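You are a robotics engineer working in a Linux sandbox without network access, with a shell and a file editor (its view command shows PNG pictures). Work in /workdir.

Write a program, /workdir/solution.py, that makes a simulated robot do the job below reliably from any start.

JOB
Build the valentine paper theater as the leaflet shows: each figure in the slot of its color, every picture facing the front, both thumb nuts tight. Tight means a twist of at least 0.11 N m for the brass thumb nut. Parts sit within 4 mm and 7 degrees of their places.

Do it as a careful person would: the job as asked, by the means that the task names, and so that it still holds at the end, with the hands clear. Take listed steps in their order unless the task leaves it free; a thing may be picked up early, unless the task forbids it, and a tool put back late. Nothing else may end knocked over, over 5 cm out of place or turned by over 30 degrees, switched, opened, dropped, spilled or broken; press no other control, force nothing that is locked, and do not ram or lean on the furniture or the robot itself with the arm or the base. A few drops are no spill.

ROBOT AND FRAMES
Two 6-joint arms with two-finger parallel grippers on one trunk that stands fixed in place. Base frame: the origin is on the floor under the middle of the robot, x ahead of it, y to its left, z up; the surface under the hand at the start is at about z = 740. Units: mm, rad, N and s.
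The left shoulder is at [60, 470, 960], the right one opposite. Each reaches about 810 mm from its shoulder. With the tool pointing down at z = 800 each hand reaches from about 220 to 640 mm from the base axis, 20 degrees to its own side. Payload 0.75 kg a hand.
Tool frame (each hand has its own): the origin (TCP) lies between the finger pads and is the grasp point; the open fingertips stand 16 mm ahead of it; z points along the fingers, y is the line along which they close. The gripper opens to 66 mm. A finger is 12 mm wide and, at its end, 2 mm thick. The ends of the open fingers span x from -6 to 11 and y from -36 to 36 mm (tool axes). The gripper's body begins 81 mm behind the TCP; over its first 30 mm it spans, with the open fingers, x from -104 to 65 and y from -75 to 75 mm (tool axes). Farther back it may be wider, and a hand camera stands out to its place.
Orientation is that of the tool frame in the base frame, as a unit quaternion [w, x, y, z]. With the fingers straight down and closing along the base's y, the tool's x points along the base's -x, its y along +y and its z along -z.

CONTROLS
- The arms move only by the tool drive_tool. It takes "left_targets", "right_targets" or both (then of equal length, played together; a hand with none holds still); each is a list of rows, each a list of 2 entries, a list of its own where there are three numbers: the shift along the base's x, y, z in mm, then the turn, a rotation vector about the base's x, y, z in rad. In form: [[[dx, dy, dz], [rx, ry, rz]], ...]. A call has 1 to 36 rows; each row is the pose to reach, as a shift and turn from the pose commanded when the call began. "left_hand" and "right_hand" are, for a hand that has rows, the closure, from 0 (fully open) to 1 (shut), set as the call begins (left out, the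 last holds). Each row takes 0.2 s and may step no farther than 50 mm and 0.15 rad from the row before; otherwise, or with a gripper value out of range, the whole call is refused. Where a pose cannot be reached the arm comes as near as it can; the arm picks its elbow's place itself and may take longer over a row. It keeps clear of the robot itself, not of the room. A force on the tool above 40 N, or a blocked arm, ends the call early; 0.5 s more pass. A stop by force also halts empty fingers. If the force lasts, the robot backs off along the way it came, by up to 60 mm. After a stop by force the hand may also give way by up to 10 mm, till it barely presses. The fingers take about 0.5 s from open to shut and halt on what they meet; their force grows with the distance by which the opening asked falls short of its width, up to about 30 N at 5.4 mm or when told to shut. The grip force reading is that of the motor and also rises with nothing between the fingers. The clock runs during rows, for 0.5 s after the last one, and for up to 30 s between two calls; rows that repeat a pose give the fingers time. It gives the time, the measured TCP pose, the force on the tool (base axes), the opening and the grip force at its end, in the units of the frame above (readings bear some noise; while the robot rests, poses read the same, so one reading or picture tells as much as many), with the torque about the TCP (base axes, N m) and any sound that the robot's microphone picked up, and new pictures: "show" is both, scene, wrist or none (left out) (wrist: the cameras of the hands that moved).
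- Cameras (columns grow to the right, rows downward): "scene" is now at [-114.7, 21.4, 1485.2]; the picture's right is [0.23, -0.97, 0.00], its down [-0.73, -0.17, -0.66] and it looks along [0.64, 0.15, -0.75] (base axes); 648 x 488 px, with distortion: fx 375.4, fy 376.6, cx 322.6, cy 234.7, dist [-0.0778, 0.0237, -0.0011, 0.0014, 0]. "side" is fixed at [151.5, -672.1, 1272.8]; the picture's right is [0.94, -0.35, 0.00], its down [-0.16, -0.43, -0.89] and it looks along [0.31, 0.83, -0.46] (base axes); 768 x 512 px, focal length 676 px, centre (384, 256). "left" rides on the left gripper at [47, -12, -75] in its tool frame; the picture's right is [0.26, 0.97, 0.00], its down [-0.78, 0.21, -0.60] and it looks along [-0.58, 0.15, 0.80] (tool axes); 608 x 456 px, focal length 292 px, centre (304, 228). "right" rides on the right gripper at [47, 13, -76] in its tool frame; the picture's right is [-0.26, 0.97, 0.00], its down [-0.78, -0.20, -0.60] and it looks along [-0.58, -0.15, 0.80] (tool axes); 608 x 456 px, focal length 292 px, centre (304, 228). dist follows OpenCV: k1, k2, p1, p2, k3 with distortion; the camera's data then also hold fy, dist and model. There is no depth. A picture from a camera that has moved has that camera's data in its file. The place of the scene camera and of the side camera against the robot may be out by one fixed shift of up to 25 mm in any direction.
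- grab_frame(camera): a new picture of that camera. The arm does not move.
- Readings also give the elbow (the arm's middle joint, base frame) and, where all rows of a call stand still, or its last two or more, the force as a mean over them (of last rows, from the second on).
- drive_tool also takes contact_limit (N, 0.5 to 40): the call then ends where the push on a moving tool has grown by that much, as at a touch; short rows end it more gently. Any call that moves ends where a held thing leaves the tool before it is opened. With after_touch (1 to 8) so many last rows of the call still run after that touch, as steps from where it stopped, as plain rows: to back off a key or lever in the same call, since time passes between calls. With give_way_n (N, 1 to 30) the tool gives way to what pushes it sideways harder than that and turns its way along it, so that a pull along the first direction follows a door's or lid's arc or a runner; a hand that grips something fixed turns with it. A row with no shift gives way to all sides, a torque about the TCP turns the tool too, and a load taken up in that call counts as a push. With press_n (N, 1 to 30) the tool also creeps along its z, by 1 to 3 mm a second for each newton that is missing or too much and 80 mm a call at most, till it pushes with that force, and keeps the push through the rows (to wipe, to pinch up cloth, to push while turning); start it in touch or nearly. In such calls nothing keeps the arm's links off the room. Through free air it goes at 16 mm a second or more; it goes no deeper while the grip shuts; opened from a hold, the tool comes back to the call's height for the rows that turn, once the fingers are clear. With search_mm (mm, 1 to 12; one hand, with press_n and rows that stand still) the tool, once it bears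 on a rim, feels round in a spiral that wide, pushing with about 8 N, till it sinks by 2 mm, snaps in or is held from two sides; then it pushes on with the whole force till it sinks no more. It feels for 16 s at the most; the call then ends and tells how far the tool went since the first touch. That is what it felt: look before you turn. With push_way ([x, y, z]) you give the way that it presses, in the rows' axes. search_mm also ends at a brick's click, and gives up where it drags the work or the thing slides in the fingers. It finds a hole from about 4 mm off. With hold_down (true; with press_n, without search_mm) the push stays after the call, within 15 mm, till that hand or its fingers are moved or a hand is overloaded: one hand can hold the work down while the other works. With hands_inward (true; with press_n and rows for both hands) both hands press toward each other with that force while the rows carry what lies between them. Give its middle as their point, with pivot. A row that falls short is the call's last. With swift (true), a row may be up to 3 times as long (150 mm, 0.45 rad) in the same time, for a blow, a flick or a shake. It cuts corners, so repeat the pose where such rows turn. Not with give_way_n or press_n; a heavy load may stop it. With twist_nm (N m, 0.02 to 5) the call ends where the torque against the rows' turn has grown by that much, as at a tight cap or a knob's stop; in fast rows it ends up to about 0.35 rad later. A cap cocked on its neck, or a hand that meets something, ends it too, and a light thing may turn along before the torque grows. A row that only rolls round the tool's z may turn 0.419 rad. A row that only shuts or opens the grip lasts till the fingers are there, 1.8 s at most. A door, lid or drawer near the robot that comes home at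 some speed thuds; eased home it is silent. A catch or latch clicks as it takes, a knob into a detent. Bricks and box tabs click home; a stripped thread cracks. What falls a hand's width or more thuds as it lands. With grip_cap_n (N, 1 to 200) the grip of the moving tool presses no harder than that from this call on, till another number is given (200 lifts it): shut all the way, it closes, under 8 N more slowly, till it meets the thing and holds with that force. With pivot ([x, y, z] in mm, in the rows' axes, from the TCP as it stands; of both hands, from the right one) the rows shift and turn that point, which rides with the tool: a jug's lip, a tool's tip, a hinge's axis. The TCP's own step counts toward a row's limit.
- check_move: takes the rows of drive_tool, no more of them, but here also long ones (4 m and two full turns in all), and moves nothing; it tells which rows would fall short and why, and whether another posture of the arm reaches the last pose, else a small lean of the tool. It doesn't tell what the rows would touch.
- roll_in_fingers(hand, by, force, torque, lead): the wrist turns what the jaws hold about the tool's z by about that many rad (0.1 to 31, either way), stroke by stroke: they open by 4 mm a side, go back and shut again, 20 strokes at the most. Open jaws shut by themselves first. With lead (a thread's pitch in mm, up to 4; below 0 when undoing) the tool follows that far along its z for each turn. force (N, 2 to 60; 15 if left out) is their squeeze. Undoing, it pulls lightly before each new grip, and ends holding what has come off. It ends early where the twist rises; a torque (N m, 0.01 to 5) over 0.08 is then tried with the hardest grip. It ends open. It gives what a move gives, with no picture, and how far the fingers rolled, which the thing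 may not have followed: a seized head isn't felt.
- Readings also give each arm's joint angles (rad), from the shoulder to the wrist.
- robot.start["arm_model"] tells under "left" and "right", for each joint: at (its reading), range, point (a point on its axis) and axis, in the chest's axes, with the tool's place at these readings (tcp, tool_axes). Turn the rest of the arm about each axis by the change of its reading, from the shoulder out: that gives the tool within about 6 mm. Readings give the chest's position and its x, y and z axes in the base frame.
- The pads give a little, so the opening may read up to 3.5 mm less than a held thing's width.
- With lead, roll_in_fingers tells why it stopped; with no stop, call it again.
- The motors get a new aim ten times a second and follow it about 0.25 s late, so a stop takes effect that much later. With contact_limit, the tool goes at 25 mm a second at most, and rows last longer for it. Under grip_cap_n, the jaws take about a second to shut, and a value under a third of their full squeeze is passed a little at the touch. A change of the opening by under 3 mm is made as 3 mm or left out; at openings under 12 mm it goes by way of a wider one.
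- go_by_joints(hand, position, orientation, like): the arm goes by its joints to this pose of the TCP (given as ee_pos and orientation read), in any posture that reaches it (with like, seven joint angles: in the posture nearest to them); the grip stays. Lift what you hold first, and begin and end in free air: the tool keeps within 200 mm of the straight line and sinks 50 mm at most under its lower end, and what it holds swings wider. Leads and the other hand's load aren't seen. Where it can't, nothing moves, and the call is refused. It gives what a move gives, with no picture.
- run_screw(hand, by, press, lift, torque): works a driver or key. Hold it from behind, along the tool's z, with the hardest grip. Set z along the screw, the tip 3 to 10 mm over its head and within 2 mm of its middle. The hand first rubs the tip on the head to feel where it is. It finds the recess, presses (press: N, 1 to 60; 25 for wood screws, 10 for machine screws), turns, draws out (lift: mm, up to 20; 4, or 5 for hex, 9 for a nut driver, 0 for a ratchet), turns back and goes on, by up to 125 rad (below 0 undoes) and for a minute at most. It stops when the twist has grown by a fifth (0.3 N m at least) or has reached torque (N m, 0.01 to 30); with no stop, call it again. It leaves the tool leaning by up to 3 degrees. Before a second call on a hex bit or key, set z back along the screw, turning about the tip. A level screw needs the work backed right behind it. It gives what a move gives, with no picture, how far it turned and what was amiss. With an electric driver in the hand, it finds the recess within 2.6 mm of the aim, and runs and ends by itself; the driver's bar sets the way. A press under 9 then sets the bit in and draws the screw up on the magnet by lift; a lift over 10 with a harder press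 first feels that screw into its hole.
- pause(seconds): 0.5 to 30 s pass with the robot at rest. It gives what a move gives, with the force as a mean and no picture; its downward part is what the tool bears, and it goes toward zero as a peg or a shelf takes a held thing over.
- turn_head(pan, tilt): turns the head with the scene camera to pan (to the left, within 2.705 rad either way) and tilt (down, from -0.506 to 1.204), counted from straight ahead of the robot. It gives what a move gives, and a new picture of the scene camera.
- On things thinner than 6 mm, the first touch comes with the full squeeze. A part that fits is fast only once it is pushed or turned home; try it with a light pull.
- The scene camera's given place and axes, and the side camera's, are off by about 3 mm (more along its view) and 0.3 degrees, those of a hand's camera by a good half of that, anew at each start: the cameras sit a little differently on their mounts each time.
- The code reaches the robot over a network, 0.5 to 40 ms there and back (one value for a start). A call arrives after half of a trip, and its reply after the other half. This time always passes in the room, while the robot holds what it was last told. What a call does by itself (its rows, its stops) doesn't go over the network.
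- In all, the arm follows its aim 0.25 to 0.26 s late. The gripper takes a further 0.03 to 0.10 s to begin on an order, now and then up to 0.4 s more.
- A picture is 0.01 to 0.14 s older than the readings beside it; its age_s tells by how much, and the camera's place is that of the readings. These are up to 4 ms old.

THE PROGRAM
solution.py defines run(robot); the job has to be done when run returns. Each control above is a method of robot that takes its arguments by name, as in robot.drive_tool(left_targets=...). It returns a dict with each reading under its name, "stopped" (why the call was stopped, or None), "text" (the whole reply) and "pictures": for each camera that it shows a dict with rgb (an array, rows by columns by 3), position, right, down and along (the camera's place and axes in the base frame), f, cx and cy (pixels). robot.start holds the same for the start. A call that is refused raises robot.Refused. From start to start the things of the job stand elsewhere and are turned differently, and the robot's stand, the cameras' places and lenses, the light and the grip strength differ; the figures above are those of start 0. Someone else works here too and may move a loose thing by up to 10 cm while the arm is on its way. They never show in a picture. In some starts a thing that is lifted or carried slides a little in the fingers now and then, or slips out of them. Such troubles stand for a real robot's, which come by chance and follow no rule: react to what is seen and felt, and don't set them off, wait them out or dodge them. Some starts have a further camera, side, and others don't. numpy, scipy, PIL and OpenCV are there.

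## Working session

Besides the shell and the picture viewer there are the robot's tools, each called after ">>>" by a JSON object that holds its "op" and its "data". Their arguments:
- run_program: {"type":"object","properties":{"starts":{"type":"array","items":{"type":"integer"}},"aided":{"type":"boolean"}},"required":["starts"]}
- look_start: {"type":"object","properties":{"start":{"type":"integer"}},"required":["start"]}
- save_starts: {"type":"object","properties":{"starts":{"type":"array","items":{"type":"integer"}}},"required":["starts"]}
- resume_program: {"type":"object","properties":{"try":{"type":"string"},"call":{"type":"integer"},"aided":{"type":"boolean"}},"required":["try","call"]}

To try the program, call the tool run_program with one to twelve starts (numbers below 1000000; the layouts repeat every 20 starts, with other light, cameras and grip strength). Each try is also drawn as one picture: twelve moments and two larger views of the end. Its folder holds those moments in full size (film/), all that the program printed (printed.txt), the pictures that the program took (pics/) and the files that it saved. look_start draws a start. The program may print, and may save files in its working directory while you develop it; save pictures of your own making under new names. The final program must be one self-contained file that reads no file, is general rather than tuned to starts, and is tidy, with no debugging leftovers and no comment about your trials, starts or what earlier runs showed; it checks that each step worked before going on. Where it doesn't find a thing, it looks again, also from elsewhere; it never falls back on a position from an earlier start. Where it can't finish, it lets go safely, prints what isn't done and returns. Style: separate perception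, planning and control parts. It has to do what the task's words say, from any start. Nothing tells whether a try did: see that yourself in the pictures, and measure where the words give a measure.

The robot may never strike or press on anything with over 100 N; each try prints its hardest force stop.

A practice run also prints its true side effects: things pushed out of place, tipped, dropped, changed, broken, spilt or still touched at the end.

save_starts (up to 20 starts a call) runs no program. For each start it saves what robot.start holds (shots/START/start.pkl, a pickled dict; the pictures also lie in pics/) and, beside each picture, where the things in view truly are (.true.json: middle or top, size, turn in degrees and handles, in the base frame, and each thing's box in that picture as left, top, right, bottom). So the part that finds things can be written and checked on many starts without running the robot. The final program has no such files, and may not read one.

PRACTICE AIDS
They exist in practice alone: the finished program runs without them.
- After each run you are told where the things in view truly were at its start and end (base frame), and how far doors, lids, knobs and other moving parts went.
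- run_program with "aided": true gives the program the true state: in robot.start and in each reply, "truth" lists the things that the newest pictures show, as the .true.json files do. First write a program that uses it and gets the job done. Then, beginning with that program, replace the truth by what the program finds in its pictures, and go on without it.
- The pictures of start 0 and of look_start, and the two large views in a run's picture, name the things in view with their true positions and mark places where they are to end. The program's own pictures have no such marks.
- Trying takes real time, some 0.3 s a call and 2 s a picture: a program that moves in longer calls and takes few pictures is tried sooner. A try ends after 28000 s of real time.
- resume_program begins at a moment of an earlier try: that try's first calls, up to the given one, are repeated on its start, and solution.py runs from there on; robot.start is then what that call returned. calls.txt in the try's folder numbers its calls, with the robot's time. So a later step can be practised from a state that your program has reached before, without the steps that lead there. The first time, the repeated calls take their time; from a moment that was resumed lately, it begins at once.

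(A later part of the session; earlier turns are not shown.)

```bash
cd /workdir; for r in runs/030_*; do echo == $r; grep -E "TROUBLE|WIDE|NOT HOME|STOP" $r/out.txt | cut -c1-170; done; grep -l "left the fingers" runs/*/out.txt | head -50
```

```text
== runs/030_start1000
288     NOT HOME
339    WIDE green flat 0.54 0.75 [ 0.   0.   4.5  0.   0.  -0. ]
374    WIDE pink flat 0.23 0.39 [ 0.  -0.3 -0.1 -0.1 -0.   0. ]
== runs/030_start1001
396    WIDE stage 0.14 0.48 [ 1.1 -0.4  0.   0.   0.  -0.1]
== runs/030_start1002
292    WIDE stage 0.33 0.46 [-0.  -6.3  0.  -0.   0.  -0.3]
292     NOT HOME
298    WIDE stage 0.3 0.42 [  0.2 -11.3  -0.    0.   -0.   -0.3]
298     NOT HOME
302    WIDE stage 0.16 0.68 [ 0.2 12.5  0.   0.  -0.  -0. ]
303     NOT HOME
325    WIDE green flat 0.48 0.61 [ 0.6 -0.   0.8  0.8 -0.9 -1.7]
== runs/030_start1003
450    WIDE left nut 0.51 0.64 [-0.5  0.2  0.4  0.  -0.   0. ]
== runs/030_start1004
378    WIDE stage 0.08 0.52 [ 5.1  0.2 -0.   0.  -0.   0.4]
540    WIDE right nut 0.37 0.51 [-0.2 -0.2  0.2  0.  -0.  -0. ]
== runs/030_start1005
== runs/030_start1006
462    WIDE blue flat 0.39 0.76 [ 0.1 -0.5 -9.6  0.1 -0.  -0.2]
476    WIDE blue flat 0.15 0.27 [ 0.   1.5 -7.3  0.4 -0.  -0. ]
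515    WIDE green flat 0.07 0.58 [-0.5 -0.2  0.3  0.2  1.6  0.1]
663    WIDE stage 0.06 0.54 [ 5.6  0.2 -0.   0.  -0.   0.5]
666    WIDE stage 0.3 0.64 [-6.8  0.2 -0.  -0.  -0.  -0.7]
== runs/030_start1007
149 TROUBLE the lamb does not go in
443    WIDE red flat 0.54 0.81 [ 0.4  2.7 -2.7 -0.1 -0.2 -0. ]
444    WIDE stage 0.06 0.44 [ 6.4  1.6 -0.  -0.  -0.   0.9]
458 STOP right stopped in row 5 (right hand): the held thing left the tool; the commanded pose is now the measured one time: 819.2
459 TROUBLE the right arm stopped: stopped in row 5 (right hand): the held thing left the tool; the commanded pose is now the measured one
515    WIDE left nut 0.28 0.41 [ 0.2 -0.3  0.2  0.  -0.  -0. ]
753    WIDE bush 0.0 0.23 [-3.2  0.4 -2.8  1.4  3.4  0.1]
756    WIDE bush 0.33 0.49 [-0.5 -1.2 -0.8 -2.6  0.2 -6.2]
== runs/030_start1008
408    WIDE left nut 0.41 0.61 [-0.3  0.5  0.1 -0.   0.   0. ]
536 TROUBLE the right nut is not where it was seen
== runs/030_start1009
241    WIDE right wall 0.35 0.51 [ 0.9 -0.1 -6.  -0.   0.7 -0.2]
424 STOP left stopped in row 8 (left hand): the held thing left the tool; the commanded pose is now the measured one time: 733.6
425 TROUBLE the left arm stopped: stopped in row 8 (left hand): the held thing left the tool; the commanded pose is now the measured one
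434    WIDE left nut 0.24 0.44 [-1.1 -0.6  5.5  0.8 -8.9  1.1]
484 TROUBLE the left nut does not go in
512    WIDE left nut 0.16 0.33 [-1.5  0.5  0.5  0.  -0.   0. ]
532 TROUBLE the left nut left the fingers
657 TROUBLE the right nut is not to be seen
669 TROUBLE the right nut is not to be seen
681 TROUBLE the right nut is not to be seen
693 TROUBLE the right nut is not to be seen
705 TROUBLE the right nut is not to be seen
717 TROUBLE the right nut is not to be seen
729 TROUBLE the right nut is not to be seen
== runs/030_start1010
172 TROUBLE the bear does not go in
251    WIDE left wall 0.26 0.47 [-1.4 -1.  -6.4 -0.6 -0.1  0.6]
283    WIDE right wall 0.28 0.4 [-5.6 -1.7 -1.4 -0.9 -0.8 -1.1]
327 TROUBLE the right wall does not go in
340 TROUBLE the right wall left the fingers
365    WIDE stage 0.1 0.23 [ 64.4  43.5   0.   -0.   -0.  -20.5]
366 TROUBLE the right wall is not to be seen
372 TROUBLE the right wall is not to be seen
379 TROUBLE the right wall is not to be seen
386 TROUBLE the right wall is not to be seen
390    WIDE stage 0.03 0.3 [-29.8 -51.    0.   -0.   -0.    7. ]
393 TROUBLE the right wall is not to be seen
== runs/030_start1011
279     NOT HOME
535 TROUBLE the right nut is not where it was seen
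560    WIDE right nut 0.3 0.45 [ 0.7  0.9 -0.2  0.  -0.  -0. ]
runs/026_start206/out.txt
runs/026_start215/out.txt
runs/030_start1009/out.txt
runs/030_start1010/out.txt
## context 7
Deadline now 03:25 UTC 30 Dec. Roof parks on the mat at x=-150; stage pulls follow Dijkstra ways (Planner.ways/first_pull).
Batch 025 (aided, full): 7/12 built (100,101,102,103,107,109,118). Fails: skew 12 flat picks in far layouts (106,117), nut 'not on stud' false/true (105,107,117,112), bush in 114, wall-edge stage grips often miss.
```

```bash
cd /workdir; export OMP_NUM_THREADS=1 OPENBLAS_NUM_THREADS=1; for f in $(grep -l "held thing left\|left the fingers" runs/0[2-3]*/out.txt); do echo == $f; grep -E "JOB|held thing left|left the fingers|lifted|PARK" $f | grep -B3 -E "STOP|left the fingers" | cut -c1-150 | head -12; done; cat tmp/f1.txt tmp/f2.txt; tail -3 tmp/fake3/out.txt tmp/fake12/out.txt
```

```text
== runs/023_start106/out.txt
25 TEXT ['stopped in row 6 (right hand): the held thing left the tool; the commanded pose is now the measured one']
25 STOP right stopped in row 6 (right hand): the held thing left the tool; the commanded pose is now the measured one time: 45.4
== runs/023_start118/out.txt
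25 TEXT ['stopped in row 7 (left hand): the held thing left the tool; the commanded pose is now the measured one']
25 STOP left stopped in row 7 (left hand): the held thing left the tool; the commanded pose is now the measured one time: 45.5
== runs/026_start206/out.txt
424 JOB left wall left 0.65 tilt 45.0 sweep 0.0 drop 0 skew 0
478 JOB right wall right 0.17 tilt 35.0 sweep 0.0 drop 0 skew 0
506 JOB blue flat right 3.8 tilt 46.0 sweep 0.0 drop 5 skew 12
519 TROUBLE the blue flat left the fingers
552 JOB green flat left 0.97 tilt 42.0 sweep 0.0 drop 10 skew 0
612 JOB pink flat right 0.67 tilt 30.0 sweep 0.0 drop 5 skew 0
672 JOB red flat left 3.86 tilt 46.0 sweep 0.0 drop 10 skew 12
684 TROUBLE the red flat left the fingers
== runs/026_start210/out.txt
574 JOB right nut right 2.78 tilt 16.0 sweep 36.0 drop 0 skew 0
638 JOB bush right 1.59 tilt 50.0 sweep 0.0 drop 0 skew 0
649 TEXT ['heard: thud', 'stopped in row 6 (right hand): the held thing left the tool; the commanded pose is now the measured one']
649 STOP right stopped in row 6 (right hand): the held thing left the tool; the commanded pose is now the measured one time: 1276.2
== runs/026_start213/out.txt
426 JOB left nut left 1.76 tilt 16.0 sweep 36.0 drop 0 skew 0
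565 JOB right nut right 0.75 tilt 0.0 sweep 144.0 drop 0 skew 0
575 TEXT ['stopped in row 7 (right hand): the held thing left the tool; the commanded pose is now the measured one']
575 STOP right stopped in row 7 (right hand): the held thing left the tool; the commanded pose is now the measured one time: 1074.5
== runs/026_start214/out.txt
391 JOB roof left 1.16 tilt 40.0 sweep 0.0 drop 0 skew 0
422 JOB left nut left 2.29 tilt 16.0 sweep 36.0 drop 0 skew 0
432 TEXT ['stopped in row 7 (left hand): the held thing left the tool; the commanded pose is now the measured one']
432 STOP left stopped in row 7 (left hand): the held thing left the tool; the commanded pose is now the measured one time: 755.2
== runs/026_start215/out.txt
461 JOB green flat left 1.7 tilt 46.0 sweep 0.0 drop 10 skew 0
522 JOB pink flat right 0.67 tilt 30.0 sweep 0.0 drop 5 skew 0
584 JOB red flat left 3.88 tilt 46.0 sweep 0.0 drop 10 skew 12
594 TROUBLE the red flat left the fingers
599 JOB red flat left 3.88 tilt 46.0 sweep 0.0 drop 10 skew 12
607 TROUBLE the red flat left the fingers
== runs/026_start217/out.txt
559 JOB roof left 1.66 tilt 40.0 sweep 0.0 drop 0 skew 0
588 JOB left nut left 2.1 tilt 16.0 sweep 36.0 drop 0 skew 0
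751 TEXT ['stopped in row 9 (left hand): the held thing left the tool; the commanded pose is now the measured one']
751 STOP left stopped in row 9 (left hand): the held thing left the tool; the commanded pose is now the measured one time: 1427.0
== runs/026_start219/out.txt
375 JOB red flat left 0.5 tilt 22.0 sweep 0.0 drop 0 skew 2
450 JOB roof left 0.11 tilt 20.0 sweep 0.0 drop 0 skew 0
464 TEXT ['stopped in row 6 (left hand): the held thing left the tool; the commanded pose is now the measured one']
464 STOP left stopped in row 6 (left hand): the held thing left the tool; the commanded pose is now the measured one time: 817.6
--
470 JOB roof left 0.11 tilt 20.0 sweep 0.0 drop 0 skew 0
504 JOB left nut left 1.15 tilt 8.0 sweep 72.0 drop 0 skew 0
516 TEXT ['heard: thud', 'stopped in row 8 (left hand): the held thing left the tool; the commanded pose is now the measured one']
516 STOP left stopped in row 8 (left hand): the held thing left the tool; the commanded pose is now the measured one time: 926.6
--
522 JOB left nut left 1.08 tilt 0.0 sweep 144.0 drop 0 skew 0
631 JOB right nut right 1.88 tilt 16.0 sweep 36.0 drop 0 skew 0
== runs/028_start326/out.txt
27   lifted [ 0.   -3.62 26.73] 56.7 [ 4.4  4.  -5.2]
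60   lifted [ 1.44 -0.31 25.71] 56.7 [-0.4 -0.8 -3.6]
63 TEXT ['stopped in row 8 (right hand): the held thing left the tool; the commanded pose is now the measured one']
63 STOP right stopped in row 8 (right hand): the held thing left the tool; the commanded pose is now the measured one time: 157.3
== runs/029_start401/out.txt
674   lifted [ 0.45  0.44 25.32] 56.4 [ 2.2  3.5 -4.6]
693   lifted [-0.07 -1.24 25.47] 56.4 [-0.8 -1.  -3.4]
695 TEXT ['heard: thud', 'stopped in row 26 (right hand): the held thing left the tool; the commanded pose is now the measured one']
695 STOP right stopped in row 26 (right hand): the held thing left the tool; the commanded pose is now the measured one time: 1429.7
== runs/029_start426/out.txt
482   lifted [-1.41 -0.81 19.26] 11.0 [-1.  -0.3 -4.4]
509 JOB blue flat right 3.32 tilt 38.0 sweep 0.0 drop 0 skew -12
519 TEXT ['stopped in row 6 (right hand): the held thing left the tool; the commanded pose is now the measured one']
519 STOP right stopped in row 6 (right hand): the held thing left the tool; the commanded pose is now the measured one time: 855.6
--
1275 JOB bush right 1.54 tilt 57.0 sweep 0.0 drop 3 skew 0
1284   lifted [-0.68 -3.11 18.49] 56.4 [ 3.7  6.2 -5.8]
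1502 TEXT ['heard: thud', 'stopped in row 19 (right hand): the held thing left the tool; the commanded pose is now the measured one']
1502 STOP right stopped in row 19 (right hand): the held thing left the tool; the commanded pose is now the measured one time: 2642.8
== runs/029_start437/out.txt
1009 JOB bush right 1.62 tilt 50.0 sweep 0.0 drop 0 skew 0
1018   lifted [ 0.14 -0.07 25.73] 56.4 [ 2.5  4.2 -5.7]
1021 TEXT ['stopped in row 10 (right hand): the held thing left the tool; the commanded pose is now the measured one']
1021 STOP right stopped in row 10 (right hand): the held thing left the tool; the commanded pose is now the measured one time: 1928.8
== runs/030_start1007/out.txt
449 JOB roof right 0.3 tilt 30.0 sweep 0.0 drop 0 skew 0
457   lifted [ 1.15 -0.63 24.55] 43.0 [-0.3  0.5 -3.5]
458 TEXT ['stopped in row 5 (right hand): the held thing left the tool; the commanded pose is now the measured one']
458 STOP right stopped in row 5 (right hand): the held thing left the tool; the commanded pose is now the measured one time: 819.2
== runs/030_start1009/out.txt
412 JOB left nut left 0.96 tilt 0.0 sweep 144.0 drop 0 skew 0
423   lifted [ 0.79 -0.35 26.4 ] 22.3 [ 0.4  0.6 -3.9]
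424 TEXT ['heard: thud', 'stopped in row 8 (left hand): the held thing left the tool; the commanded pose is now the measured one']
424 STOP left stopped in row 8 (left hand): the held thing left the tool; the commanded pose is now the measured one time: 733.6
425 TROUBLE the left arm stopped: stopped in row 8 (left hand): the held thing left the tool; the commanded pose is now the measured one
430 JOB left nut left 0.94 tilt 0.0 sweep 144.0 drop 0 skew 0
438   lifted [-1.59  1.16 23.05] 23.5 [ 0.2  0.8 -4.8]
532 TROUBLE the left nut left the fingers
== runs/030_start1010/out.txt
245   lifted [-1.98  0.4  21.37] 11.2 [ 0.4 -0.2 -4.1]
264 JOB right wall right 0.05 tilt 25.0 sweep 0.0 drop 0 skew 0
277   lifted [ 0.5  -0.2  24.42] 11.2 [-0.2  0.8 -4.6]
340 TROUBLE the right wall left the fingers
  FAKE call 19 MOVE roof tail: option used in invalid context -- 3
```

```bash
cd /workdir; for r in 029_start437 029_start401 029_start426; do echo == $r; awk '/JOB bush/{f=1} f' runs/$r/out.txt | grep -E "JOB|RESCUE|MOVE|TROUBLE|put down|left|END|PULL|dragged|closed" | grep -v candidate | cut -c1-170 | head -70; done; cat tmp/f1.txt tmp/f2.txt
```

```text
== 029_start437
1009 JOB bush right 1.62 tilt 50.0 sweep 0.0 drop 0 skew 0
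1017   closed 56.4 [ 0.4  0.2  0.7  0.1  0.3 -0.1] [-5.4 -5.4  2.8]
1021 TEXT ['stopped in row 10 (right hand): the held thing left the tool; the commanded pose is now the measured one']
1021 STOP right stopped in row 10 (right hand): the held thing left the tool; the commanded pose is now the measured one time: 1928.8
left_ee_pos: [248.6, 335.1, 1052.4]
left_orientation: [0.0, -0.021, 0.999, -0.027]
left_force: [1.0, -0.5, 0.0]
left_ft_torque: [0.0, -0.01, 0.01]
left_gripper_width: 66.0
left_grip_force: 0.1
left_joint angles: [0.581, -0.44, 0.0, 2.028, 0.045, 1.525, 0.621]
left_elbow: [-1.9, 511.0, 1
1022 TROUBLE the right arm stopped: stopped in row 10 (right hand): the held thing left the tool; the commanded pose is now the measured one
1033 JOB heart left 1.31 tilt 46.0 sweep 0.0 drop 0 skew 0
1041   closed 1.6 [ 0.1 -0.8 -0.8 -0.2  0.2  0.2] [ 4.3 -1.4 -0.3]
1060   left [ 0.2 -0.3 -0.   0.1 -0.1 -0.1] [168.     0.63] [98.    0.75] stage [ -6.4 -21.  764.   -0.    0.    0.7]
1085 END cpu 392.02 sim 2044.7 wall 10084.81
== 029_start401
664 JOB bush right 1.59 tilt 50.0 sweep 0.0 drop 0 skew 0
673   closed 56.4 [ 0.5 -0.6 -0.2 -0.2  0.1  0.3] [ 1.5  1.6 -0.1]
676 TROUBLE dropped
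683 RESCUE [ -52.9  -158.37  758.38] top [ 0.83  0.07 -0.56] back -0.83
683 MOVE ('right', 'lean', np.float64(44.99999999999994), array([ -11.66, -207.7 ,  749.5 ]), array([-0.87,  0.5 ,  0.  ]))
692   closed 56.4 [-0.8  0.5  0.9 -0.1 -0.3  0.4] [-0.8  1.2  2. ]
695 TEXT ['heard: thud', 'stopped in row 26 (right hand): the held thing left the tool; the commanded pose is now the measured one']
695 STOP right stopped in row 26 (right hand): the held thing left the tool; the commanded pose is now the measured one time: 1429.7
left_ee_pos: [258.2, 336.6, 1051.0]
left_orientation: [0.034, -0.01, 0.999, -0.009]
left_force: [0.1, 0.1, 0.4]
left_ft_torque: [0.0, 0.01, 0.0]
left_gripper_width: 65.9
left_grip_force: 0.1
left_joint angles: [0.614, -0.442, 0.0, 2.033, -0.024, 1.484, 0.635]
left_elbow: [-1.0, 513.0, 1
696 TROUBLE the right arm stopped: stopped in row 26 (right hand): the held thing left the tool; the commanded pose is now the measured one
703 RESCUE [ -23.38 -196.99  749.99] top [ 0.91 -0.39  0.09] back -1.0
703 JOB bush right 1.56 tilt 57.0 sweep 0.0 drop 3 skew 0
710   closed 0.0 [ 2.1  1.2 -0.6  0.   0.3 -0.5] [-5.7 -4.5  6.2]
711 TROUBLE the fingers did not get the bush
716 RESCUE [ -23.4  -196.47  749.85] top [ 0.92 -0.39  0.06] back -1.0
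716 JOB bush right 1.56 tilt 57.0 sweep 0.0 drop 3 skew 0
718 TROUBLE the bush is not where it was seen
725 RESCUE [   3.12 -190.37  752.64] top [ 0.77 -0.64 -0.09] back -0.99
725 MOVE ('right', 'lean', np.float64(-1.2722218725854067e-14), array([ -60.4, -240. ,  749.5]), array([1., 0., 0.]))
733   closed 56.2 [ 0.8 -2.1 -0.3  0.2 -0.1 -0. ] [-4.5 -4.6  6. ]
741   put down [ -60.4 -239.9  751.6    0.6   89.9    0.8]
743 RESCUE [ -43.95 -240.36  750.  ] top [1.   0.   0.08] back -1.0
743 JOB bush right 1.56 tilt 57.0 sweep 0.0 drop 3 skew 0
750   closed 56.4 [ 0.4 -0.9 -1.3  0.2  0.2 -0.1] [ 0.7 -0.4  7.6]
755 TROUBLE dropped
762 RESCUE [ -55.6  -154.57  759.72] top [ 0.79  0.03 -0.61] back -0.79
762 MOVE None
767   dragged [28.  0.  0.] [ 30.91   0.47 -11.53] [-7.  -5.8  3.4]
772 RESCUE [ -49.47 -153.56  757.23] top [ 0.88  0.07 -0.48] back -0.88
772 MOVE ('right', 'lean', np.float64(44.99999999999994), array([-132.7 , -106.66,  749.5 ]), array([ 0.5 , -0.87,  0.  ]))
780   closed 56.4 [ 1.5  1.3  1.1 -0.1 -0.   0.2] [-3.1 -3.   1.5]
791   put down [-132.3 -105.6  749.2   47.3   80.3  -45.9]
795 RESCUE [-125.17 -119.12  750.76] top [ 0.49 -0.86 -0.09] back -1.0
795 JOB bush right 1.85 tilt 57.0 sweep 0.0 drop 3 skew 0
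804   closed 0.0 [ 3.2 -0.9  0.8  0.3  0.3 -0.6] [-3.2 -3.2  5.7]
805 TROUBLE the fingers did not get the bush
810 RESCUE [-124.95 -118.79  750.34] top [ 0.49 -0.87 -0.09] back -1.0
810 JOB bush right 1.9 tilt 57.0 sweep 0.0 drop 3 skew 0
812 TROUBLE the bush is not where it was seen
819 RESCUE [ -99.2  -192.97  749.75] top [-0.96 -0.26 -0.  ] back -1.0
819 MOVE ('right', 'lean', np.float64(14.999999999999986), array([ -11.66, -227.7 ,  749.5 ]), array([-0.87,  0.5 ,  0.  ]))
left_ee_pos: [258.2, 336.6, 1051.0]
left_orientation: [0.034, -0.01, 0.999, -0.009]
left_force: [-0.2, -0.4, -0.1]
left_ft_torque: [0.01, 0.0, -0.02]
left_gripper_width: 65.9
left_grip_force: 0.0
left_joint angles: [0.614, -0.442, 0.0, 2.033, -0.024, 1.484, 0.635]
left_elbow: [-1.0, 513
830 TROUBLE the right arm stopped: stopped in row 3 (right hand): the force on the tool passed its limit at 42 N (the readings are from after the stop); the commanded pos
835 RESCUE [ -99.29 -192.83  749.91] top [-0.96 -0.27 -0.01] back -1.0
835 MOVE ('right', 'lean', np.float64(14.999999999999986), array([ -11.66, -227.7 ,  749.5 ]), array([-0.87,  0.5 ,  0.  ]))
left_ee_pos: [258.2, 336.6, 1051.0]
left_orientation: [0.034, -0.01, 0.999, -0.009]
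left_force: [0.8, 0.0, 0.8]
left_ft_torque: [0.0, 0.02, -0.01]
left_gripper_width: 65.9
left_grip_force: 0.1
left_joint angles: [0.614, -0.442, 0.0, 2.033, -0.024, 1.484, 0.635]
left_elbow: [-1.0, 513.0,
845 TROUBLE the right arm stopped: stopped in row 3 (right hand): the force on the tool passed its limit at 44 N (the readings are from after the stop); the commanded pos
850 RESCUE [ -99.33 -192.8   750.04] top [-0.96 -0.27 -0.01] back -1.0
850 MOVE ('right', 'lean', np.float64(14.999999999999986), array([ -11.66, -227.7 ,  749.5 ]), array([-0.87,  0.5 ,  0.  ]))
== 029_start426
1187 JOB bush right 1.59 tilt 50.0 sweep 0.0 drop 0 skew 0
1193   closed 56.6 [-0.3  0.4 -0.1  0.  -0.2  0.3] [-7.  -5.4  4.8]
1264   left [-1.4  4.   7.5 14.2  1.5 -0.7] [0. 0.] [194.     0.77] stage [  8.6 -10.7 764.   -0.    0.   -1.7]
1264 TROUBLE the bush does not sit at its place
1275 RESCUE [-42.19 -38.7  776.38] top [ 0.01 -0.25  0.97] back -0.02
1275 JOB bush right 1.54 tilt 57.0 sweep 0.0 drop 3 skew 0
1283   closed 56.4 [-3.9  2.5 -0.4 -0.2 -0.3  0.6] [-5.  -4.7  4.9]
1333 TROUBLE the bush does not go in
1387 TROUBLE the bush does not go in
1445 TROUBLE the bush does not go in
1500 TROUBLE the bush does not go in
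1502 TEXT ['heard: thud', 'stopped in row 19 (right hand): the held thing left the tool; the commanded pose is now the measured one']
1502 STOP right stopped in row 19 (right hand): the held thing left the tool; the commanded pose is now the measured one time: 2642.8
left_ee_pos: [252.1, 348.3, 1047.3]
left_orientation: [0.018, -0.036, 0.999, 0.023]
left_force: [0.7, -0.9, 0.4]
left_ft_torque: [0.01, -0.02, 0.0]
left_gripper_width: 66.0
left_grip_force: 0.0
left_joint angles: [0.614, -0.436, 0.0, 2.042, -0.058, 1.536, 0.688]
left_elbow: [0.0, 512.2,
1503 TROUBLE the right arm stopped: stopped in row 19 (right hand): the held thing left the tool; the commanded pose is now the measured one
1519 TROUBLE the bush is not to be seen
1520 PULL right [-47.2 -71.   32.4   0.  130.    0. ] [ 7. 13.  0.] [ 7. 26. 10.] [ 7. 39. 20.] [-5. 52. 20.]
1536 PULL right [-47.2 -71.   32.4   0.  130.    0. ] [ 7. 26. 10.] [ 7. 39. 20.] [-5. 52. 20.]
1554 JOB heart left 0.33 tilt 42.0 sweep 0.0 drop 0 skew 0
1564   closed 1.8 [-0.6 -0.8  0.6 -0.2  0.1  0.3] [-3.9  1.1  3. ]
1595   left [-0.1  0.2  0.1 -0.1 -0.  -0. ] [192.     0.71] [104.     0.69] stage [  1.3  44.4 764.    0.   -0.   19.5]
1609 END cpu 568.66 sim 2831.4 wall 15226.82
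  FAKE call 19 MOVE roof 
```

```bash
cd /workdir; ls dev; for r in runs/028_* runs/029_*; do echo $r $(tail -1 $r/out.txt) $(tail -1 $r/printed.txt | cut -c1-100); done
```

```text
build.sh
e10.py
e11.py
e12.py
e13.py
e14.py
e15.py
e2.py
e20.py
e21.py
e3.py
e4.py
e5.py
e6.py
e7.py
e8.py
e9.py
e_bush.py
e_dbg.py
e_drop.py
e_from.py
e_nut.py
ed.py
fake.py
fallen.py
final.py
kin.py
lay.py
moves.py
nutcheck.py
nutcheck2.py
nutpics.py
nutplan.py
plans.py
proto.py
rec.py
replay.py
resc.py
sheet.py
slid.py
timing.py
views.py
vis.py
vis2.py
xp.py
runs/028_start320 73 END cpu 31.4 sim 123.7 wall 382.76 GAVE UP
runs/028_start321 145 END cpu 143.45 sim 367.1 wall 935.12 GAVE UP
runs/028_start322 166 END cpu 111.3 sim 446.9 wall 1128.95 TIME
runs/028_start324 174 END cpu 118.75 sim 435.5 wall 1196.84 TIME
runs/028_start326 157 END cpu 156.6 sim 433.5 wall 1065.56 TIME
runs/028_start327 179 END cpu 119.79 sim 410.5 wall 1108.32 GAVE UP
runs/028_start330 186 END cpu 125.7 sim 429.8 wall 1236.72 TIME
runs/028_start334 162 END cpu 87.05 sim 354.1 wall 1007.79 GAVE UP
runs/028_start335 152 END cpu 45.75 sim 288.1 wall 923.05 GAVE UP
runs/028_start336 161 END cpu 126.55 sim 431.1 wall 1112.41 TIME
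runs/029_start401 976 END cpu 422.21 sim 1959.3 wall 9176.27 Not done: bush
runs/029_start403 802 END cpu 315.36 sim 1556.4 wall 8115.46 Not done: bush
runs/029_start406 1119 END cpu 397.31 sim 2047.8 wall 10452.95 The theater is built.
runs/029_start410 792 END cpu 305.36 sim 1549.2 wall 8290.27 The theater is built.
runs/029_start412 1151 END cpu 518.53 sim 2360.7 wall 9868.01 Not done: bush
runs/029_start415 1113 END cpu 415.59 sim 2107.8 wall 10802.87 The theater is built.
runs/029_start417 1056 END cpu 398.8 sim 2000.8 wall 10082.37 The theater is built.
runs/029_start418 1080 END cpu 567.46 sim 2379.2 wall 9763.57 Not done: bush
runs/029_start426 1609 END cpu 568.66 sim 2831.4 wall 15226.82 numpy.linalg.LinAlgError: SVD did not converge
runs/029_start430 777 END cpu 301.67 sim 1548.7 wall 8350.92 The theater is built.
runs/029_start435 1261 END cpu 461.8 sim 2302.9 wall 11826.36 The theater is built.
runs/029_start437 1085 END cpu 392.02 sim 2044.7 wall 10084.81 The theater is built.
```

```bash
cd /workdir; sed -n 1,125p src/c_kit.py; cat dev/e_bush.py dev/e_drop.py
```

```text
# ============================================================================
# The kit: what its parts look like, where the board holds them and where the
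# leaflet puts them. The world frame is the board's: x away from the robot,
# y to its left, z the height over the floor.
# ============================================================================

TABLE_TOP, BOARD_TOP, STAGE_TOP = 740.0, 748.0, 764.0
BOARD_SIZE, STAGE_SIZE, ROOF_SIZE = (320, 720), (116, 172), (52, 172)
STAGE_HOME = (41, 0, STAGE_TOP)
CARD, TAB, TAPER = 3.0, 10.0, 1.4
FLAT_WIDTH, FLAT_HEIGHT = 139.0, 118.0
WALL_MIDDLE, WALL_APART, WALL_HEIGHT, WALL_TAB = 4.0, 71.0, 119.0, 12.0
STUD_APART, STUD_HEIGHT = 73.5, 18.0
ROOF_PLATE, ROOF_HEIGHT = 8.0, 20.0
NUT_WIDTH, NUT_HEIGHT, NUT_COLLAR = 24.7, 12.0, 3.0

WHITE, DARK, BRASS = (200, 190, 183), (62, 45, 28), (190, 140, 45)
WOOD, WOOD_SIDE, MAT, TABLE = (195, 158, 110), (165, 128, 88), (110, 125, 160), (170, 135, 100)
CARD_BACK, CARD_BORDER = (140, 110, 85), (215, 210, 215)

FOOT = [(-11, 15), (-11, 10), (-8, 10), (-8, 0), (8, 0), (8, 10), (11, 10), (11, 15)]
HEART = [(0, 50), (6, 58.5), (12, 61.5), (18, 61), (24.5, 57), (27, 49), (26, 42), (20, 33), (11.5, 24), (14, 15),
         (15, 14), (15, 10), (12, 10), (12, 0)]
FLOWERS = [(16.2, 14.4), (9.8, 13.6), (12.2, 19.2), (12.8, 26.8), (8.2, 22.4), (5.8, 29.2), (3.9, 19.7), (1.4, 18.5),
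           (-1, 20.7), (-5.5, 17.7), (-10, 15), (-7.9, 24.6), (-21.5, 20.2), (-21.4, 16.7), (-25.6, 18.7)]

# name: (stand, stand's length, outline, colour of the face, colour of the tab, coloured areas, colour of the back)
CUT_OUTS = {
    "mail box": ((-105, -235), 28, FOOT + mirrored([(2.5, 15), (2.5, 38.5), (9, 38.5), (9, 54), (6, 58)]),
                 CARD_BORDER, (60, 105, 55),
                 [(mirrored([(8.2, 39.3), (8.2, 53.5), (5.5, 57)]), (125, 140, 120)),
                  (mirrored([(1.6, 16), (1.6, 39)]), (160, 110, 95)),
                  (mirrored([(7.5, 12), (6.5, 14.5), (2.5, 16)]), (95, 135, 80))]),
    "lamb": ((-105, 235), 28,
             FOOT + [(5.5, 15), (5.5, 29), (8.8, 29.5), (8.8, 48), (6, 50), (9.5, 54), (8.5, 57), (9.5, 61), (6, 65),
                     (2, 64), (-3, 67), (-7, 65), (-11, 62), (-9, 57), (-9.5, 54), (-6, 50), (-8.8, 48), (-8.8, 29.5),
                     (-5.5, 29), (-5.5, 15)], CARD_BORDER, (65, 100, 155),
             [(mirrored([(8, 30.5), (7, 41), (8.3, 46), (4.5, 49.3)]), (95, 130, 160)),
              (mirrored([(4.3, 19.5), (4.3, 30)]), (170, 135, 120)),
              (mirrored([(3, 49.8), (8.3, 54), (6, 59)]), (180, 150, 135))]),
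    "bear": ((-70, -310), 28,
             FOOT + [(5, 15), (4.5, 28), (9, 29), (9, 38), (12.5, 45), (9, 55), (7, 59), (11, 64), (8, 72), (-1, 73),
                     (-4, 76.5), (-9, 74), (-9, 68), (-11, 64), (-7.5, 59), (-9.5, 55), (-13.5, 45), (-10, 38),
                     (-10, 29), (-6.5, 28), (-6.5, 15)], CARD_BORDER, (115, 55, 85),
             [([(7.5, 30), (7.5, 39), (11.3, 45), (7.5, 55), (-8, 55), (-12, 45), (-8.5, 39), (-8.5, 30)],
               (205, 125, 150)),
              (rectangle((-1, 24), (8, 7)), (190, 95, 110)),
              ([(7, 66), (7, 71), (-2, 72), (-5, 75), (-8.5, 73), (-7.5, 66)], (190, 80, 110))]),
    "puppy": ((-70, 310), 28,
              FOOT + [(7.5, 16), (7.5, 28), (11.5, 35), (12, 52), (9, 60), (7, 62), (9, 70), (5, 78), (0, 79.5),
                      (-7, 77), (-10.5, 70), (-9.5, 61), (-13.5, 54), (-12, 46), (-13.5, 40), (-11, 32), (-8, 28),
                      (-8.5, 16)],
              CARD_BORDER, (75, 70, 80),
              [([(6.5, 29.5), (10.5, 36), (10.7, 52), (8, 59.5), (-8, 60), (-12.3, 53), (-9, 45), (-8.5, 30)],
                (135, 130, 135)),
               (rectangle((-0.5, 21), (13, 16)), (70, 62, 72)),
               ([(6, 62), (7.5, 70), (4, 77), (-6, 76.5), (-9.3, 69), (-8, 62)], (125, 105, 100))]),
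    "heart": ((-70, 155), 36, mirrored(HEART), (175, 150, 95), (115, 108, 100),
              [(mirrored([(0, 48.5), (7, 56), (14, 58.5), (21, 56), (24, 49), (23.5, 44), (18, 36), (0, 16)]),
                (160, 50, 70))]),
    "bush": ((-70, -155), 42,
             [(-27.4, 10), (-15, 10), (-15, 0), (15, 0), (15, 10)] + arc((19, 16), 10, -37, 100)
             + arc((7, 22), 11, 21, 137) + arc((-8, 21), 11, 51, 165) + arc((-20, 15), 9, 81, 214),
             (60, 100, 68), (115, 108, 100), [(circle(centre, 5.1, 10), (150, 135, 65)) for centre in FLOWERS],
             (165, 155, 142)),
}

# name: (place on the stage, colour round the slot)
FIGURE_SLOTS = {"mail box": ((-20, 43), (85, 145, 80)), "lamb": ((28, -2), (90, 130, 190)),
                "bear": ((4, 20), (210, 110, 150)), "puppy": ((4, -20), (110, 98, 98))}
BUSH_SLOT, BUSH_MIDDLE = (-48.3, -30), 15.4

# name: (stand, groove in the walls, colour, half of the window)
FLATS = {"blue flat": ((130, -272), 36, (120, 160, 205), []),
         "green flat": ((30, 272), 12, (105, 140, 95), [(46, 6), (46, 52), (43, 65), (36, 76), (24, 83.5), (0, 86)]),
         "pink flat": ((30, -272), -12, (215, 145, 180), [(51, 6), (51, 55), (44, 78), (35, 86), (18, 93), (0, 95)]),
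         "red flat": ((130, 272), -36, (160, 55, 65),
                      [(57.5, 6), (58.5, 40), (56, 65), (46, 87), (30, 99), (0, 103.5)])}
WALL_STAND = (75, 148)
BATTEN = (-100, 45)


def table_shape():
    shape = Shape().face(lift(rectangle((100, 0), (700, 1500)), 2, TABLE_TOP), TABLE, edges=False)
    leaflet = [((190, -320, TABLE_TOP), (450, 320, 850)), ((220, -320, TABLE_TOP), (450, 320, 1050))]
    shape.boxes += [((-250, -750, 700), (450, 750, TABLE_TOP))] + leaflet
    return shape.finish()


def board_shape():
    shape = Shape().box((0, 0), BOARD_SIZE, TABLE_TOP, BOARD_TOP, WOOD_SIDE, WOOD)
    shape.paint(rectangle((0, 0), np.subtract(BOARD_SIZE, 2)), BOARD_TOP, MAT)
    stands = [(stand, (19, length), 761.7, (3.6, length - 11.4)) for stand, length, *_ in CUT_OUTS.values()]
    stands += [(stand, (19, 150.6), 764.7, (3.8, 139.6)) for stand, *_ in FLATS.values()]
    for side in (1, -1):
        stands.append((np.multiply(WALL_STAND, (1, side)), (72, 22), 762.8, (60.6, 6.5)))
        shape.box(np.multiply(BATTEN, (1, side)), (40, 10), BOARD_TOP, BOARD_TOP + 8, WOOD_SIDE, WOOD)
    for centre, size, top, slot in stands:
        shape.box(centre, size, BOARD_TOP, top, WOOD_SIDE, WOOD).paint(rectangle(centre, slot), top, DARK)
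    return shape.finish()


def stage_shape():
    """Its origin is the middle of its top."""
    shape = Shape().box((0, 0), STAGE_SIZE, BOARD_TOP - STAGE_TOP, 0, (150, 110, 70), (200, 165, 115))
    shape.paint(rectangle((0, -8), (STAGE_SIZE[1], 16)), -STAGE_SIZE[0] / 2, (200, 85, 115), axis=0, facing=-1)
    for centre, colour in FIGURE_SLOTS.values():
        shape.paint(rectangle(centre, (13, 26)), 0, colour).paint(rectangle(centre, (3.4, 16.5)), 0, DARK, 2)
    for side in (1, -1):
        shape.paint(rectangle((WALL_MIDDLE, side * WALL_APART), (60.5, 6.4)), 0, DARK)
    return shape.paint(rectangle(BUSH_SLOT, (3.4, 30.6)), 0, DARK).finish()


def cut_out_shape(outline, colour, tab_colour, areas, back=CARD_BACK):
    """Its origin is the middle of its tab's tapered end; the picture faces -x."""
    width = 2 * max(y for y, z in outline if z == 0)
    above_taper = [(y, max(z, TAPER)) for y, z in outline]
    shape = Shape().prism(above_taper, 0, -CARD / 2, CARD / 2, WHITE, colour, back, smooth=True)
    end = lift(rectangle((0, 0), (CARD - TAPER, width - TAPER)), 2, 0)
    root = lift(rectangle((0, 0), (CARD, width)), 2, TAPER)
    for k in range(4):
        shape.face([end[k - 1], end[k], root[k], root[k - 1]], tab_colour)
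    for area, area_colour in areas + [(rectangle((0, (TAB + TAPER) / 2), (width, TAB - TAPER)), tab_colour)]:
        shape.paint(area, -CARD / 2, area_colour, axis=0, facing=-1)
    return shape.finish()


def experiment(robot):
    import os
    crew = Crew(robot); P = crew.planner
    job = next(j for j in P.jobs if j.may_lie); P.jobs.remove(job); P.jobs.insert(0, job)
    del P.jobs[1:]; others = [j for j in leaflet(crew.world) if not j.may_lie]; P.jobs += others; P.roof = next(j for j in others if j.part.name == 'roof')
    P.better_place = lambda job: None
    rng = np.random.default_rng(int(abs(robot.start['left_ee_pos'][0]) * 10 + robot.start['pictures']['scene']['rgb'].sum() % 1000))
    crew.persist(crew.survey)
    left = [int(os.environ.get('ROUNDS', 2))]; bring = Handling.bring

    def dropping(self):
        if left[0] <= 0 or REC.time > 150: return bring(self)
        left[0] -= 1; h = rng.uniform(15, 120); say('DROP from', h)
        self.hand.travel(shifted(job.stand, (rng.choice([-1, 1]) * rng.uniform(1, 9), rng.uniform(-8, 8), h)) @ inverse(self.part.state)); self.hand.open_to(66); self.world.lose(self.part)
        raise Trouble('dropped')
    Handling.bring = dropping
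    look = Crew.look_for_fallen
    def limited(self, *a):
        if REC.time > 420: raise SystemError('time')
        return look(self, *a)
    Crew.look_for_fallen = limited
    Crew.TRIES = 6
    try: crew.persist(crew.do, job); print('BUSH IN')
    except Trouble: print('GAVE UP')
    except SystemError: print('TIME')


def experiment(robot):
    import os
    N, M = eval(os.environ.get('SPAN', '0,99'))
    crew = Crew(robot)
    crew.persist(crew.survey)
    home = crew.world.stage.pose
    near = crew.world.trunk.pose[0, 3] > -485
    rng = np.random.default_rng(int(abs(robot.start['left_ee_pos'][0]) * 10 + robot.start['pictures']['scene']['rgb'].sum() % 1000))
    left = [4 if near else 0]; bring = Handling.bring

    def dropping(self):
        if left[0] <= 0 or not self.job.may_lie or robot_time() > 2250: return bring(self)
        left[0] -= 1; h = rng.uniform(15, 70); say('DROP from', h)
        self.hand.travel(shifted(self.job.stand, (rng.choice([-1, 1]) * rng.uniform(2, 8), rng.uniform(-6, 6), h)) @ inverse(self.part.state)); self.hand.open_to(66); self.world.lose(self.part)
        raise Trouble('dropped')
    robot_time = lambda: REC.time
    Handling.bring = dropping
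    for job in crew.planner.jobs[N:M]:
        if REC.time > float(os.environ.get('LIMIT', 2700)): return say('TIME LIMIT')
        Crew.TRIES = 11 if near and job.may_lie else 7
        try:
            crew.persist(crew.do, job)
        except Trouble as trouble:
            print('GAVE UP', job.part.name); say('GAVE UP', job.part.name)
            try: crew.persist(crew.finish)
            except Trouble: pass
    for action in (lambda: crew.put_stage_back(home), crew.finish):
        try: crew.persist(action)
        except Trouble: pass
    missing = [job.part.name for job in crew.planner.jobs if job not in crew.done]
    print("Not done: " + ", ".join(missing) if missing else "The theater is built.")
```

```bash
cd /workdir; for r in 029_start403 029_start412 029_start418 029_start430 029_start410 029_start435; do echo == $r; awk '/JOB bush/{f=1} /JOB heart/{f=0} f' runs/$r/out.txt | grep -E "^[0-9]+ +(JOB|RESCUE|MOVE|TROUBLE|put down|left|END|PULL|dragged|closed)" | sed 's/np.float64//; s/array//g; s/\([0-9]\.[0-9][0-9]\)[0-9]*/\1/g' | cut -c1-130 | head -34; done; cat tmp/f1.txt tmp/f2.txt
```

```text
== 029_start403
653 JOB bush right 1.59 tilt 50.0 sweep 0.0 drop 0 skew 0
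661   closed 56.5 [ 0.7 -0.6  0.4  0.1  0.2 -0. ] [-2.2 -4.6  1.7]
666 TROUBLE dropped
673 RESCUE [ -74.47 -155.02  777.5 ] top [-0.  0.  1.] back 0.0
673 JOB bush right 1.59 tilt 50.0 sweep 0.0 drop 0 skew 0
682   closed 56.5 [-0.1  1.2  1.  -0.2 -0.1 -0.5] [-3.  -5.3  2.3]
686 TROUBLE dropped
693 RESCUE [ -55.02 -158.48  758.73] top [ 0.8   0.03 -0.6 ] back -0.8
693 MOVE None
693 TROUBLE no hand can get at the bush
698 RESCUE [ -55.06 -158.48  758.71] top [ 0.8   0.03 -0.59] back -0.8
698 MOVE None
698 TROUBLE no hand can get at the bush
700 RESCUE [ -55.07 -158.49  758.69] top [ 0.8   0.03 -0.59] back -0.81
700 MOVE None
700 TROUBLE no hand can get at the bush
702 RESCUE [ -55.08 -158.5   758.69] top [ 0.81  0.03 -0.59] back -0.81
702 MOVE None
702 TROUBLE no hand can get at the bush
704 RESCUE [ -55.08 -158.53  758.69] top [ 0.81  0.03 -0.59] back -0.81
704 MOVE None
704 TROUBLE no hand can get at the bush
706 RESCUE [ -55.08 -158.53  758.68] top [ 0.81  0.03 -0.59] back -0.81
706 MOVE None
706 TROUBLE no hand can get at the bush
708 RESCUE [ -55.08 -158.55  758.68] top [ 0.81  0.03 -0.59] back -0.81
708 MOVE None
708 TROUBLE no hand can get at the bush
710 RESCUE [ -55.07 -158.58  758.7 ] top [ 0.81  0.03 -0.59] back -0.81
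710 MOVE None
710 TROUBLE no hand can get at the bush
712 RESCUE [ -55.08 -158.58  758.68] top [ 0.81  0.03 -0.59] back -0.81
712 MOVE None
712 TROUBLE no hand can get at the bush
== 029_start412
625 JOB bush right 1.59 tilt 50.0 sweep 0.0 drop 0 skew 0
632   closed 56.5 [ 0.1  0.8 -0.1  0.  -0.1  0.2] [-4.9 -4.3  7. ]
637 TROUBLE dropped
644 RESCUE [ -75.75 -158.04  777.45] top [ 0.02 -0.01  1.  ] back -0.02
644 JOB bush right 1.59 tilt 50.0 sweep 0.0 drop 0 skew 0
652   closed 56.5 [ 0.2  1.   0.5 -0.1 -0.1  0.2] [-1.3 -2.4  2.6]
655 TROUBLE dropped
662 RESCUE [ -67.59 -155.32  767.7 ] top [ 0.05 -0.02  1.  ] back -0.05
662 JOB bush right 1.59 tilt 50.0 sweep 0.0 drop 0 skew 0
666 TROUBLE the bush is not where it was seen
673 RESCUE [ -66.8  -156.42  777.48] top [-0.01  0.    1.  ] back 0.01
673 JOB bush right 1.59 tilt 50.0 sweep 0.0 drop 0 skew 0
681   closed 56.5 [-0.   1.5  0.2 -0.1  0.1  0.3] [-0.7 -1.4  1.8]
685 TROUBLE dropped
692 RESCUE [ -96.68 -152.04  749.05] top [-0.99 -0.09  0.05] back 1.0
692 MOVE ('right', 'lean', (-15.00), ([-117.3 ,  -86.66,  749.5 ]), ([-0.5 , -0.87,  0.  ]))
701   closed 56.5 [ 2.4  0.7 -1.5  0.1  0.1  0.3] [-3.6 -3.1  7.9]
710   put down [-114.7  -88.5  751.4   46.3  -81.    46.6]
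714 RESCUE [-122.54 -103.03  751.96] top [-0.52 -0.85 -0.08] back 1.0
714 MOVE ('right', 'lean', (-15.00), ([-117.3 ,  -86.66,  749.5 ]), ([-0.5 , -0.87,  0.  ]))
723   closed 56.3 [ 3.  -1.6  0.5  0.2  0.3 -0.2] [-0.8 -0.6  2.5]
729   put down [-117.4  -86.   750.2   47.2  -80.4   45.9]
733 RESCUE [-125.39  -98.16  751.46] top [-0.49 -0.87 -0.08] back 1.0
733 MOVE ('right', 'lean', (-15.00), ([-117.3 ,  -86.66,  749.5 ]), ([-0.5 , -0.87,  0.  ]))
743   closed 56.3 [ 2.7  1.2  0.2  0.1  0.1 -0.2] [-4.6 -2.8  3.1]
749   put down [-117.2  -85.7  750.2   47.4  -80.2   45.9]
753 RESCUE [-125.26  -98.48  752.11] top [-0.48 -0.87 -0.06] back 1.0
753 MOVE ('right', 'lean', (-15.00), ([-117.3 ,  -86.66,  749.5 ]), ([-0.5 , -0.87,  0.  ]))
762   closed 56.3 [ 0.7 -0.  -0.  -0.1  0.2 -0.3] [-2.  -3.6  2.4]
768   put down [-117.5  -86.8  750.7   46.9  -80.6   46.1]
772 RESCUE [-125.46 -100.56  750.74] top [-0.49 -0.87 -0.07] back 1.0
772 MOVE ('right', 'lean', (-15.00), ([-117.3 ,  -86.66,  749.5 ]), ([-0.5 , -0.87,  0.  ]))
781   closed 56.5 [ 2.8 -0.6 -0.2  0.1  0.2 -0.3] [-3.3 -2.6  3.5]
787   put down [-117.9  -85.2  750.1   47.5  -80.2   45.9]
== 029_start418
607 JOB bush right 1.72 tilt 45.0 sweep 0.0 drop 0 skew 0
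614   closed 56.4 [-0.4  0.7  0.4  0.1 -0.2  0.2] [-4.4 -5.   6.1]
618 TROUBLE dropped
625 RESCUE [ -43.98 -157.92  750.36] top [ 1.    0.   -0.02] back -1.0
625 MOVE ('right', 'lean', (14.99), ([ -11.66, -207.7 ,  749.5 ]), ([-0.87,  0.5 ,  0.  ]))
632   closed 56.2 [ 1.7 -0.3 -0.5  0.3  0.4  0.4] [-3.8 -2.2  2.2]
641   put down [ -11.6 -208.   750.7 -110.6   29.3  110.3]
643 RESCUE [ -24.52 -200.47  749.36] top [-0.87  0.5   0.04] back -1.0
643 JOB bush right 1.56 tilt 57.0 sweep 0.0 drop 3 skew 0
650   closed 56.4 [ 2.2 -0.2 -0.9  0.2  0.1  0.5] [-2.9 -2.9  5.3]
654 TROUBLE dropped
661 RESCUE [ -81.88 -148.63  758.74] top [-0.82  0.02 -0.58] back 0.82
661 MOVE None
666   dragged [-28.   0.   0.] [-29.28   3.86  -4.93] [1.6 1.4 1.3]
678 RESCUE [ -90.4  -148.09  756.  ] top [-0.92  0.06 -0.39] back 0.92
678 MOVE None
683   dragged [-28.   0.   0.] [-30.25   2.33  -7.75] [ 3.1  2.6 -1.7]
690 RESCUE [ -90.47 -148.2   755.6 ] top [-0.92  0.07 -0.37] back 0.93
690 MOVE None
695   dragged [-28.   0.   0.] [-29.94   2.92  -6.61] [ 3.2  3.  -1.2]
698 RESCUE [ -91.38 -148.74  757.08] top [-0.88  0.06 -0.46] back 0.89
698 MOVE None
702   dragged [-28.   0.   0.] [-30.04   1.33  -8.86] [ 5.2  3.4 -1.8]
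705 RESCUE [ -90.99 -148.74  757.03] top [-0.89  0.07 -0.45] back 0.89
705 MOVE None
709   dragged [-28.   0.   0.] [-29.84   0.79  -8.72] [ 3.5  3.1 -2.2]
712 RESCUE [ -91.27 -148.86  757.11] top [-0.88  0.06 -0.46] back 0.89
712 MOVE None
716   dragged [-28.   0.   0.] [-29.88   0.84  -8.8 ] [ 4.   4.  -1.9]
723 RESCUE [ -89.78 -147.53  755.71] top [-0.92  0.07 -0.39] back 0.92
723 MOVE None
728   dragged [-28.   0.   0.] [-29.1    2.58  -5.75] [ 2.9  1.9 -0.4]
731 RESCUE [ -91.09 -148.72  756.87] top [-0.89  0.07 -0.46] back 0.89
731 MOVE None
== 029_start430
680 JOB bush right 1.59 tilt 50.0 sweep 0.0 drop 0 skew 0
688   closed 56.5 [-0.3  0.7  0.7 -0.2 -0.   0.2] [-1.9 -3.4  3.3]
724   left [-0.4 -0.   0.1  0.   0.4 -0.5] [54.    0.72] [173.     0.79] stage [ -1.7 -10.  764.   -0.    0.   -0.7]
== 029_start410
695 JOB bush right 1.59 tilt 50.0 sweep 0.0 drop 0 skew 0
703   closed 56.6 [-0.5  0.5  1.1 -0.1 -0.3 -0.1] [-4.7 -0.9  3.2]
742   left [-0.4  0.1  0.1  0.1  0.2 -0.4] [52.    0.74] [171.     0.82] stage [ -5.6  -6.8 764.   -0.   -0.   -1.3]
== 029_start435
1171 JOB bush right 1.59 tilt 50.0 sweep 0.0 drop 0 skew 0
1177   closed 56.6 [ 0.4  0.5  0.3 -0.3  0.1  0.3] [-4. -2.  3.]
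1204   left [-0.5 -0.1  0.2  0.1  0.  -0.4] [71.    0.76] [181.     0.79] stage [  3.6  12.2 764.   -0.   -0.    8.6]
  FAKE call 19 MOVE roof 
```

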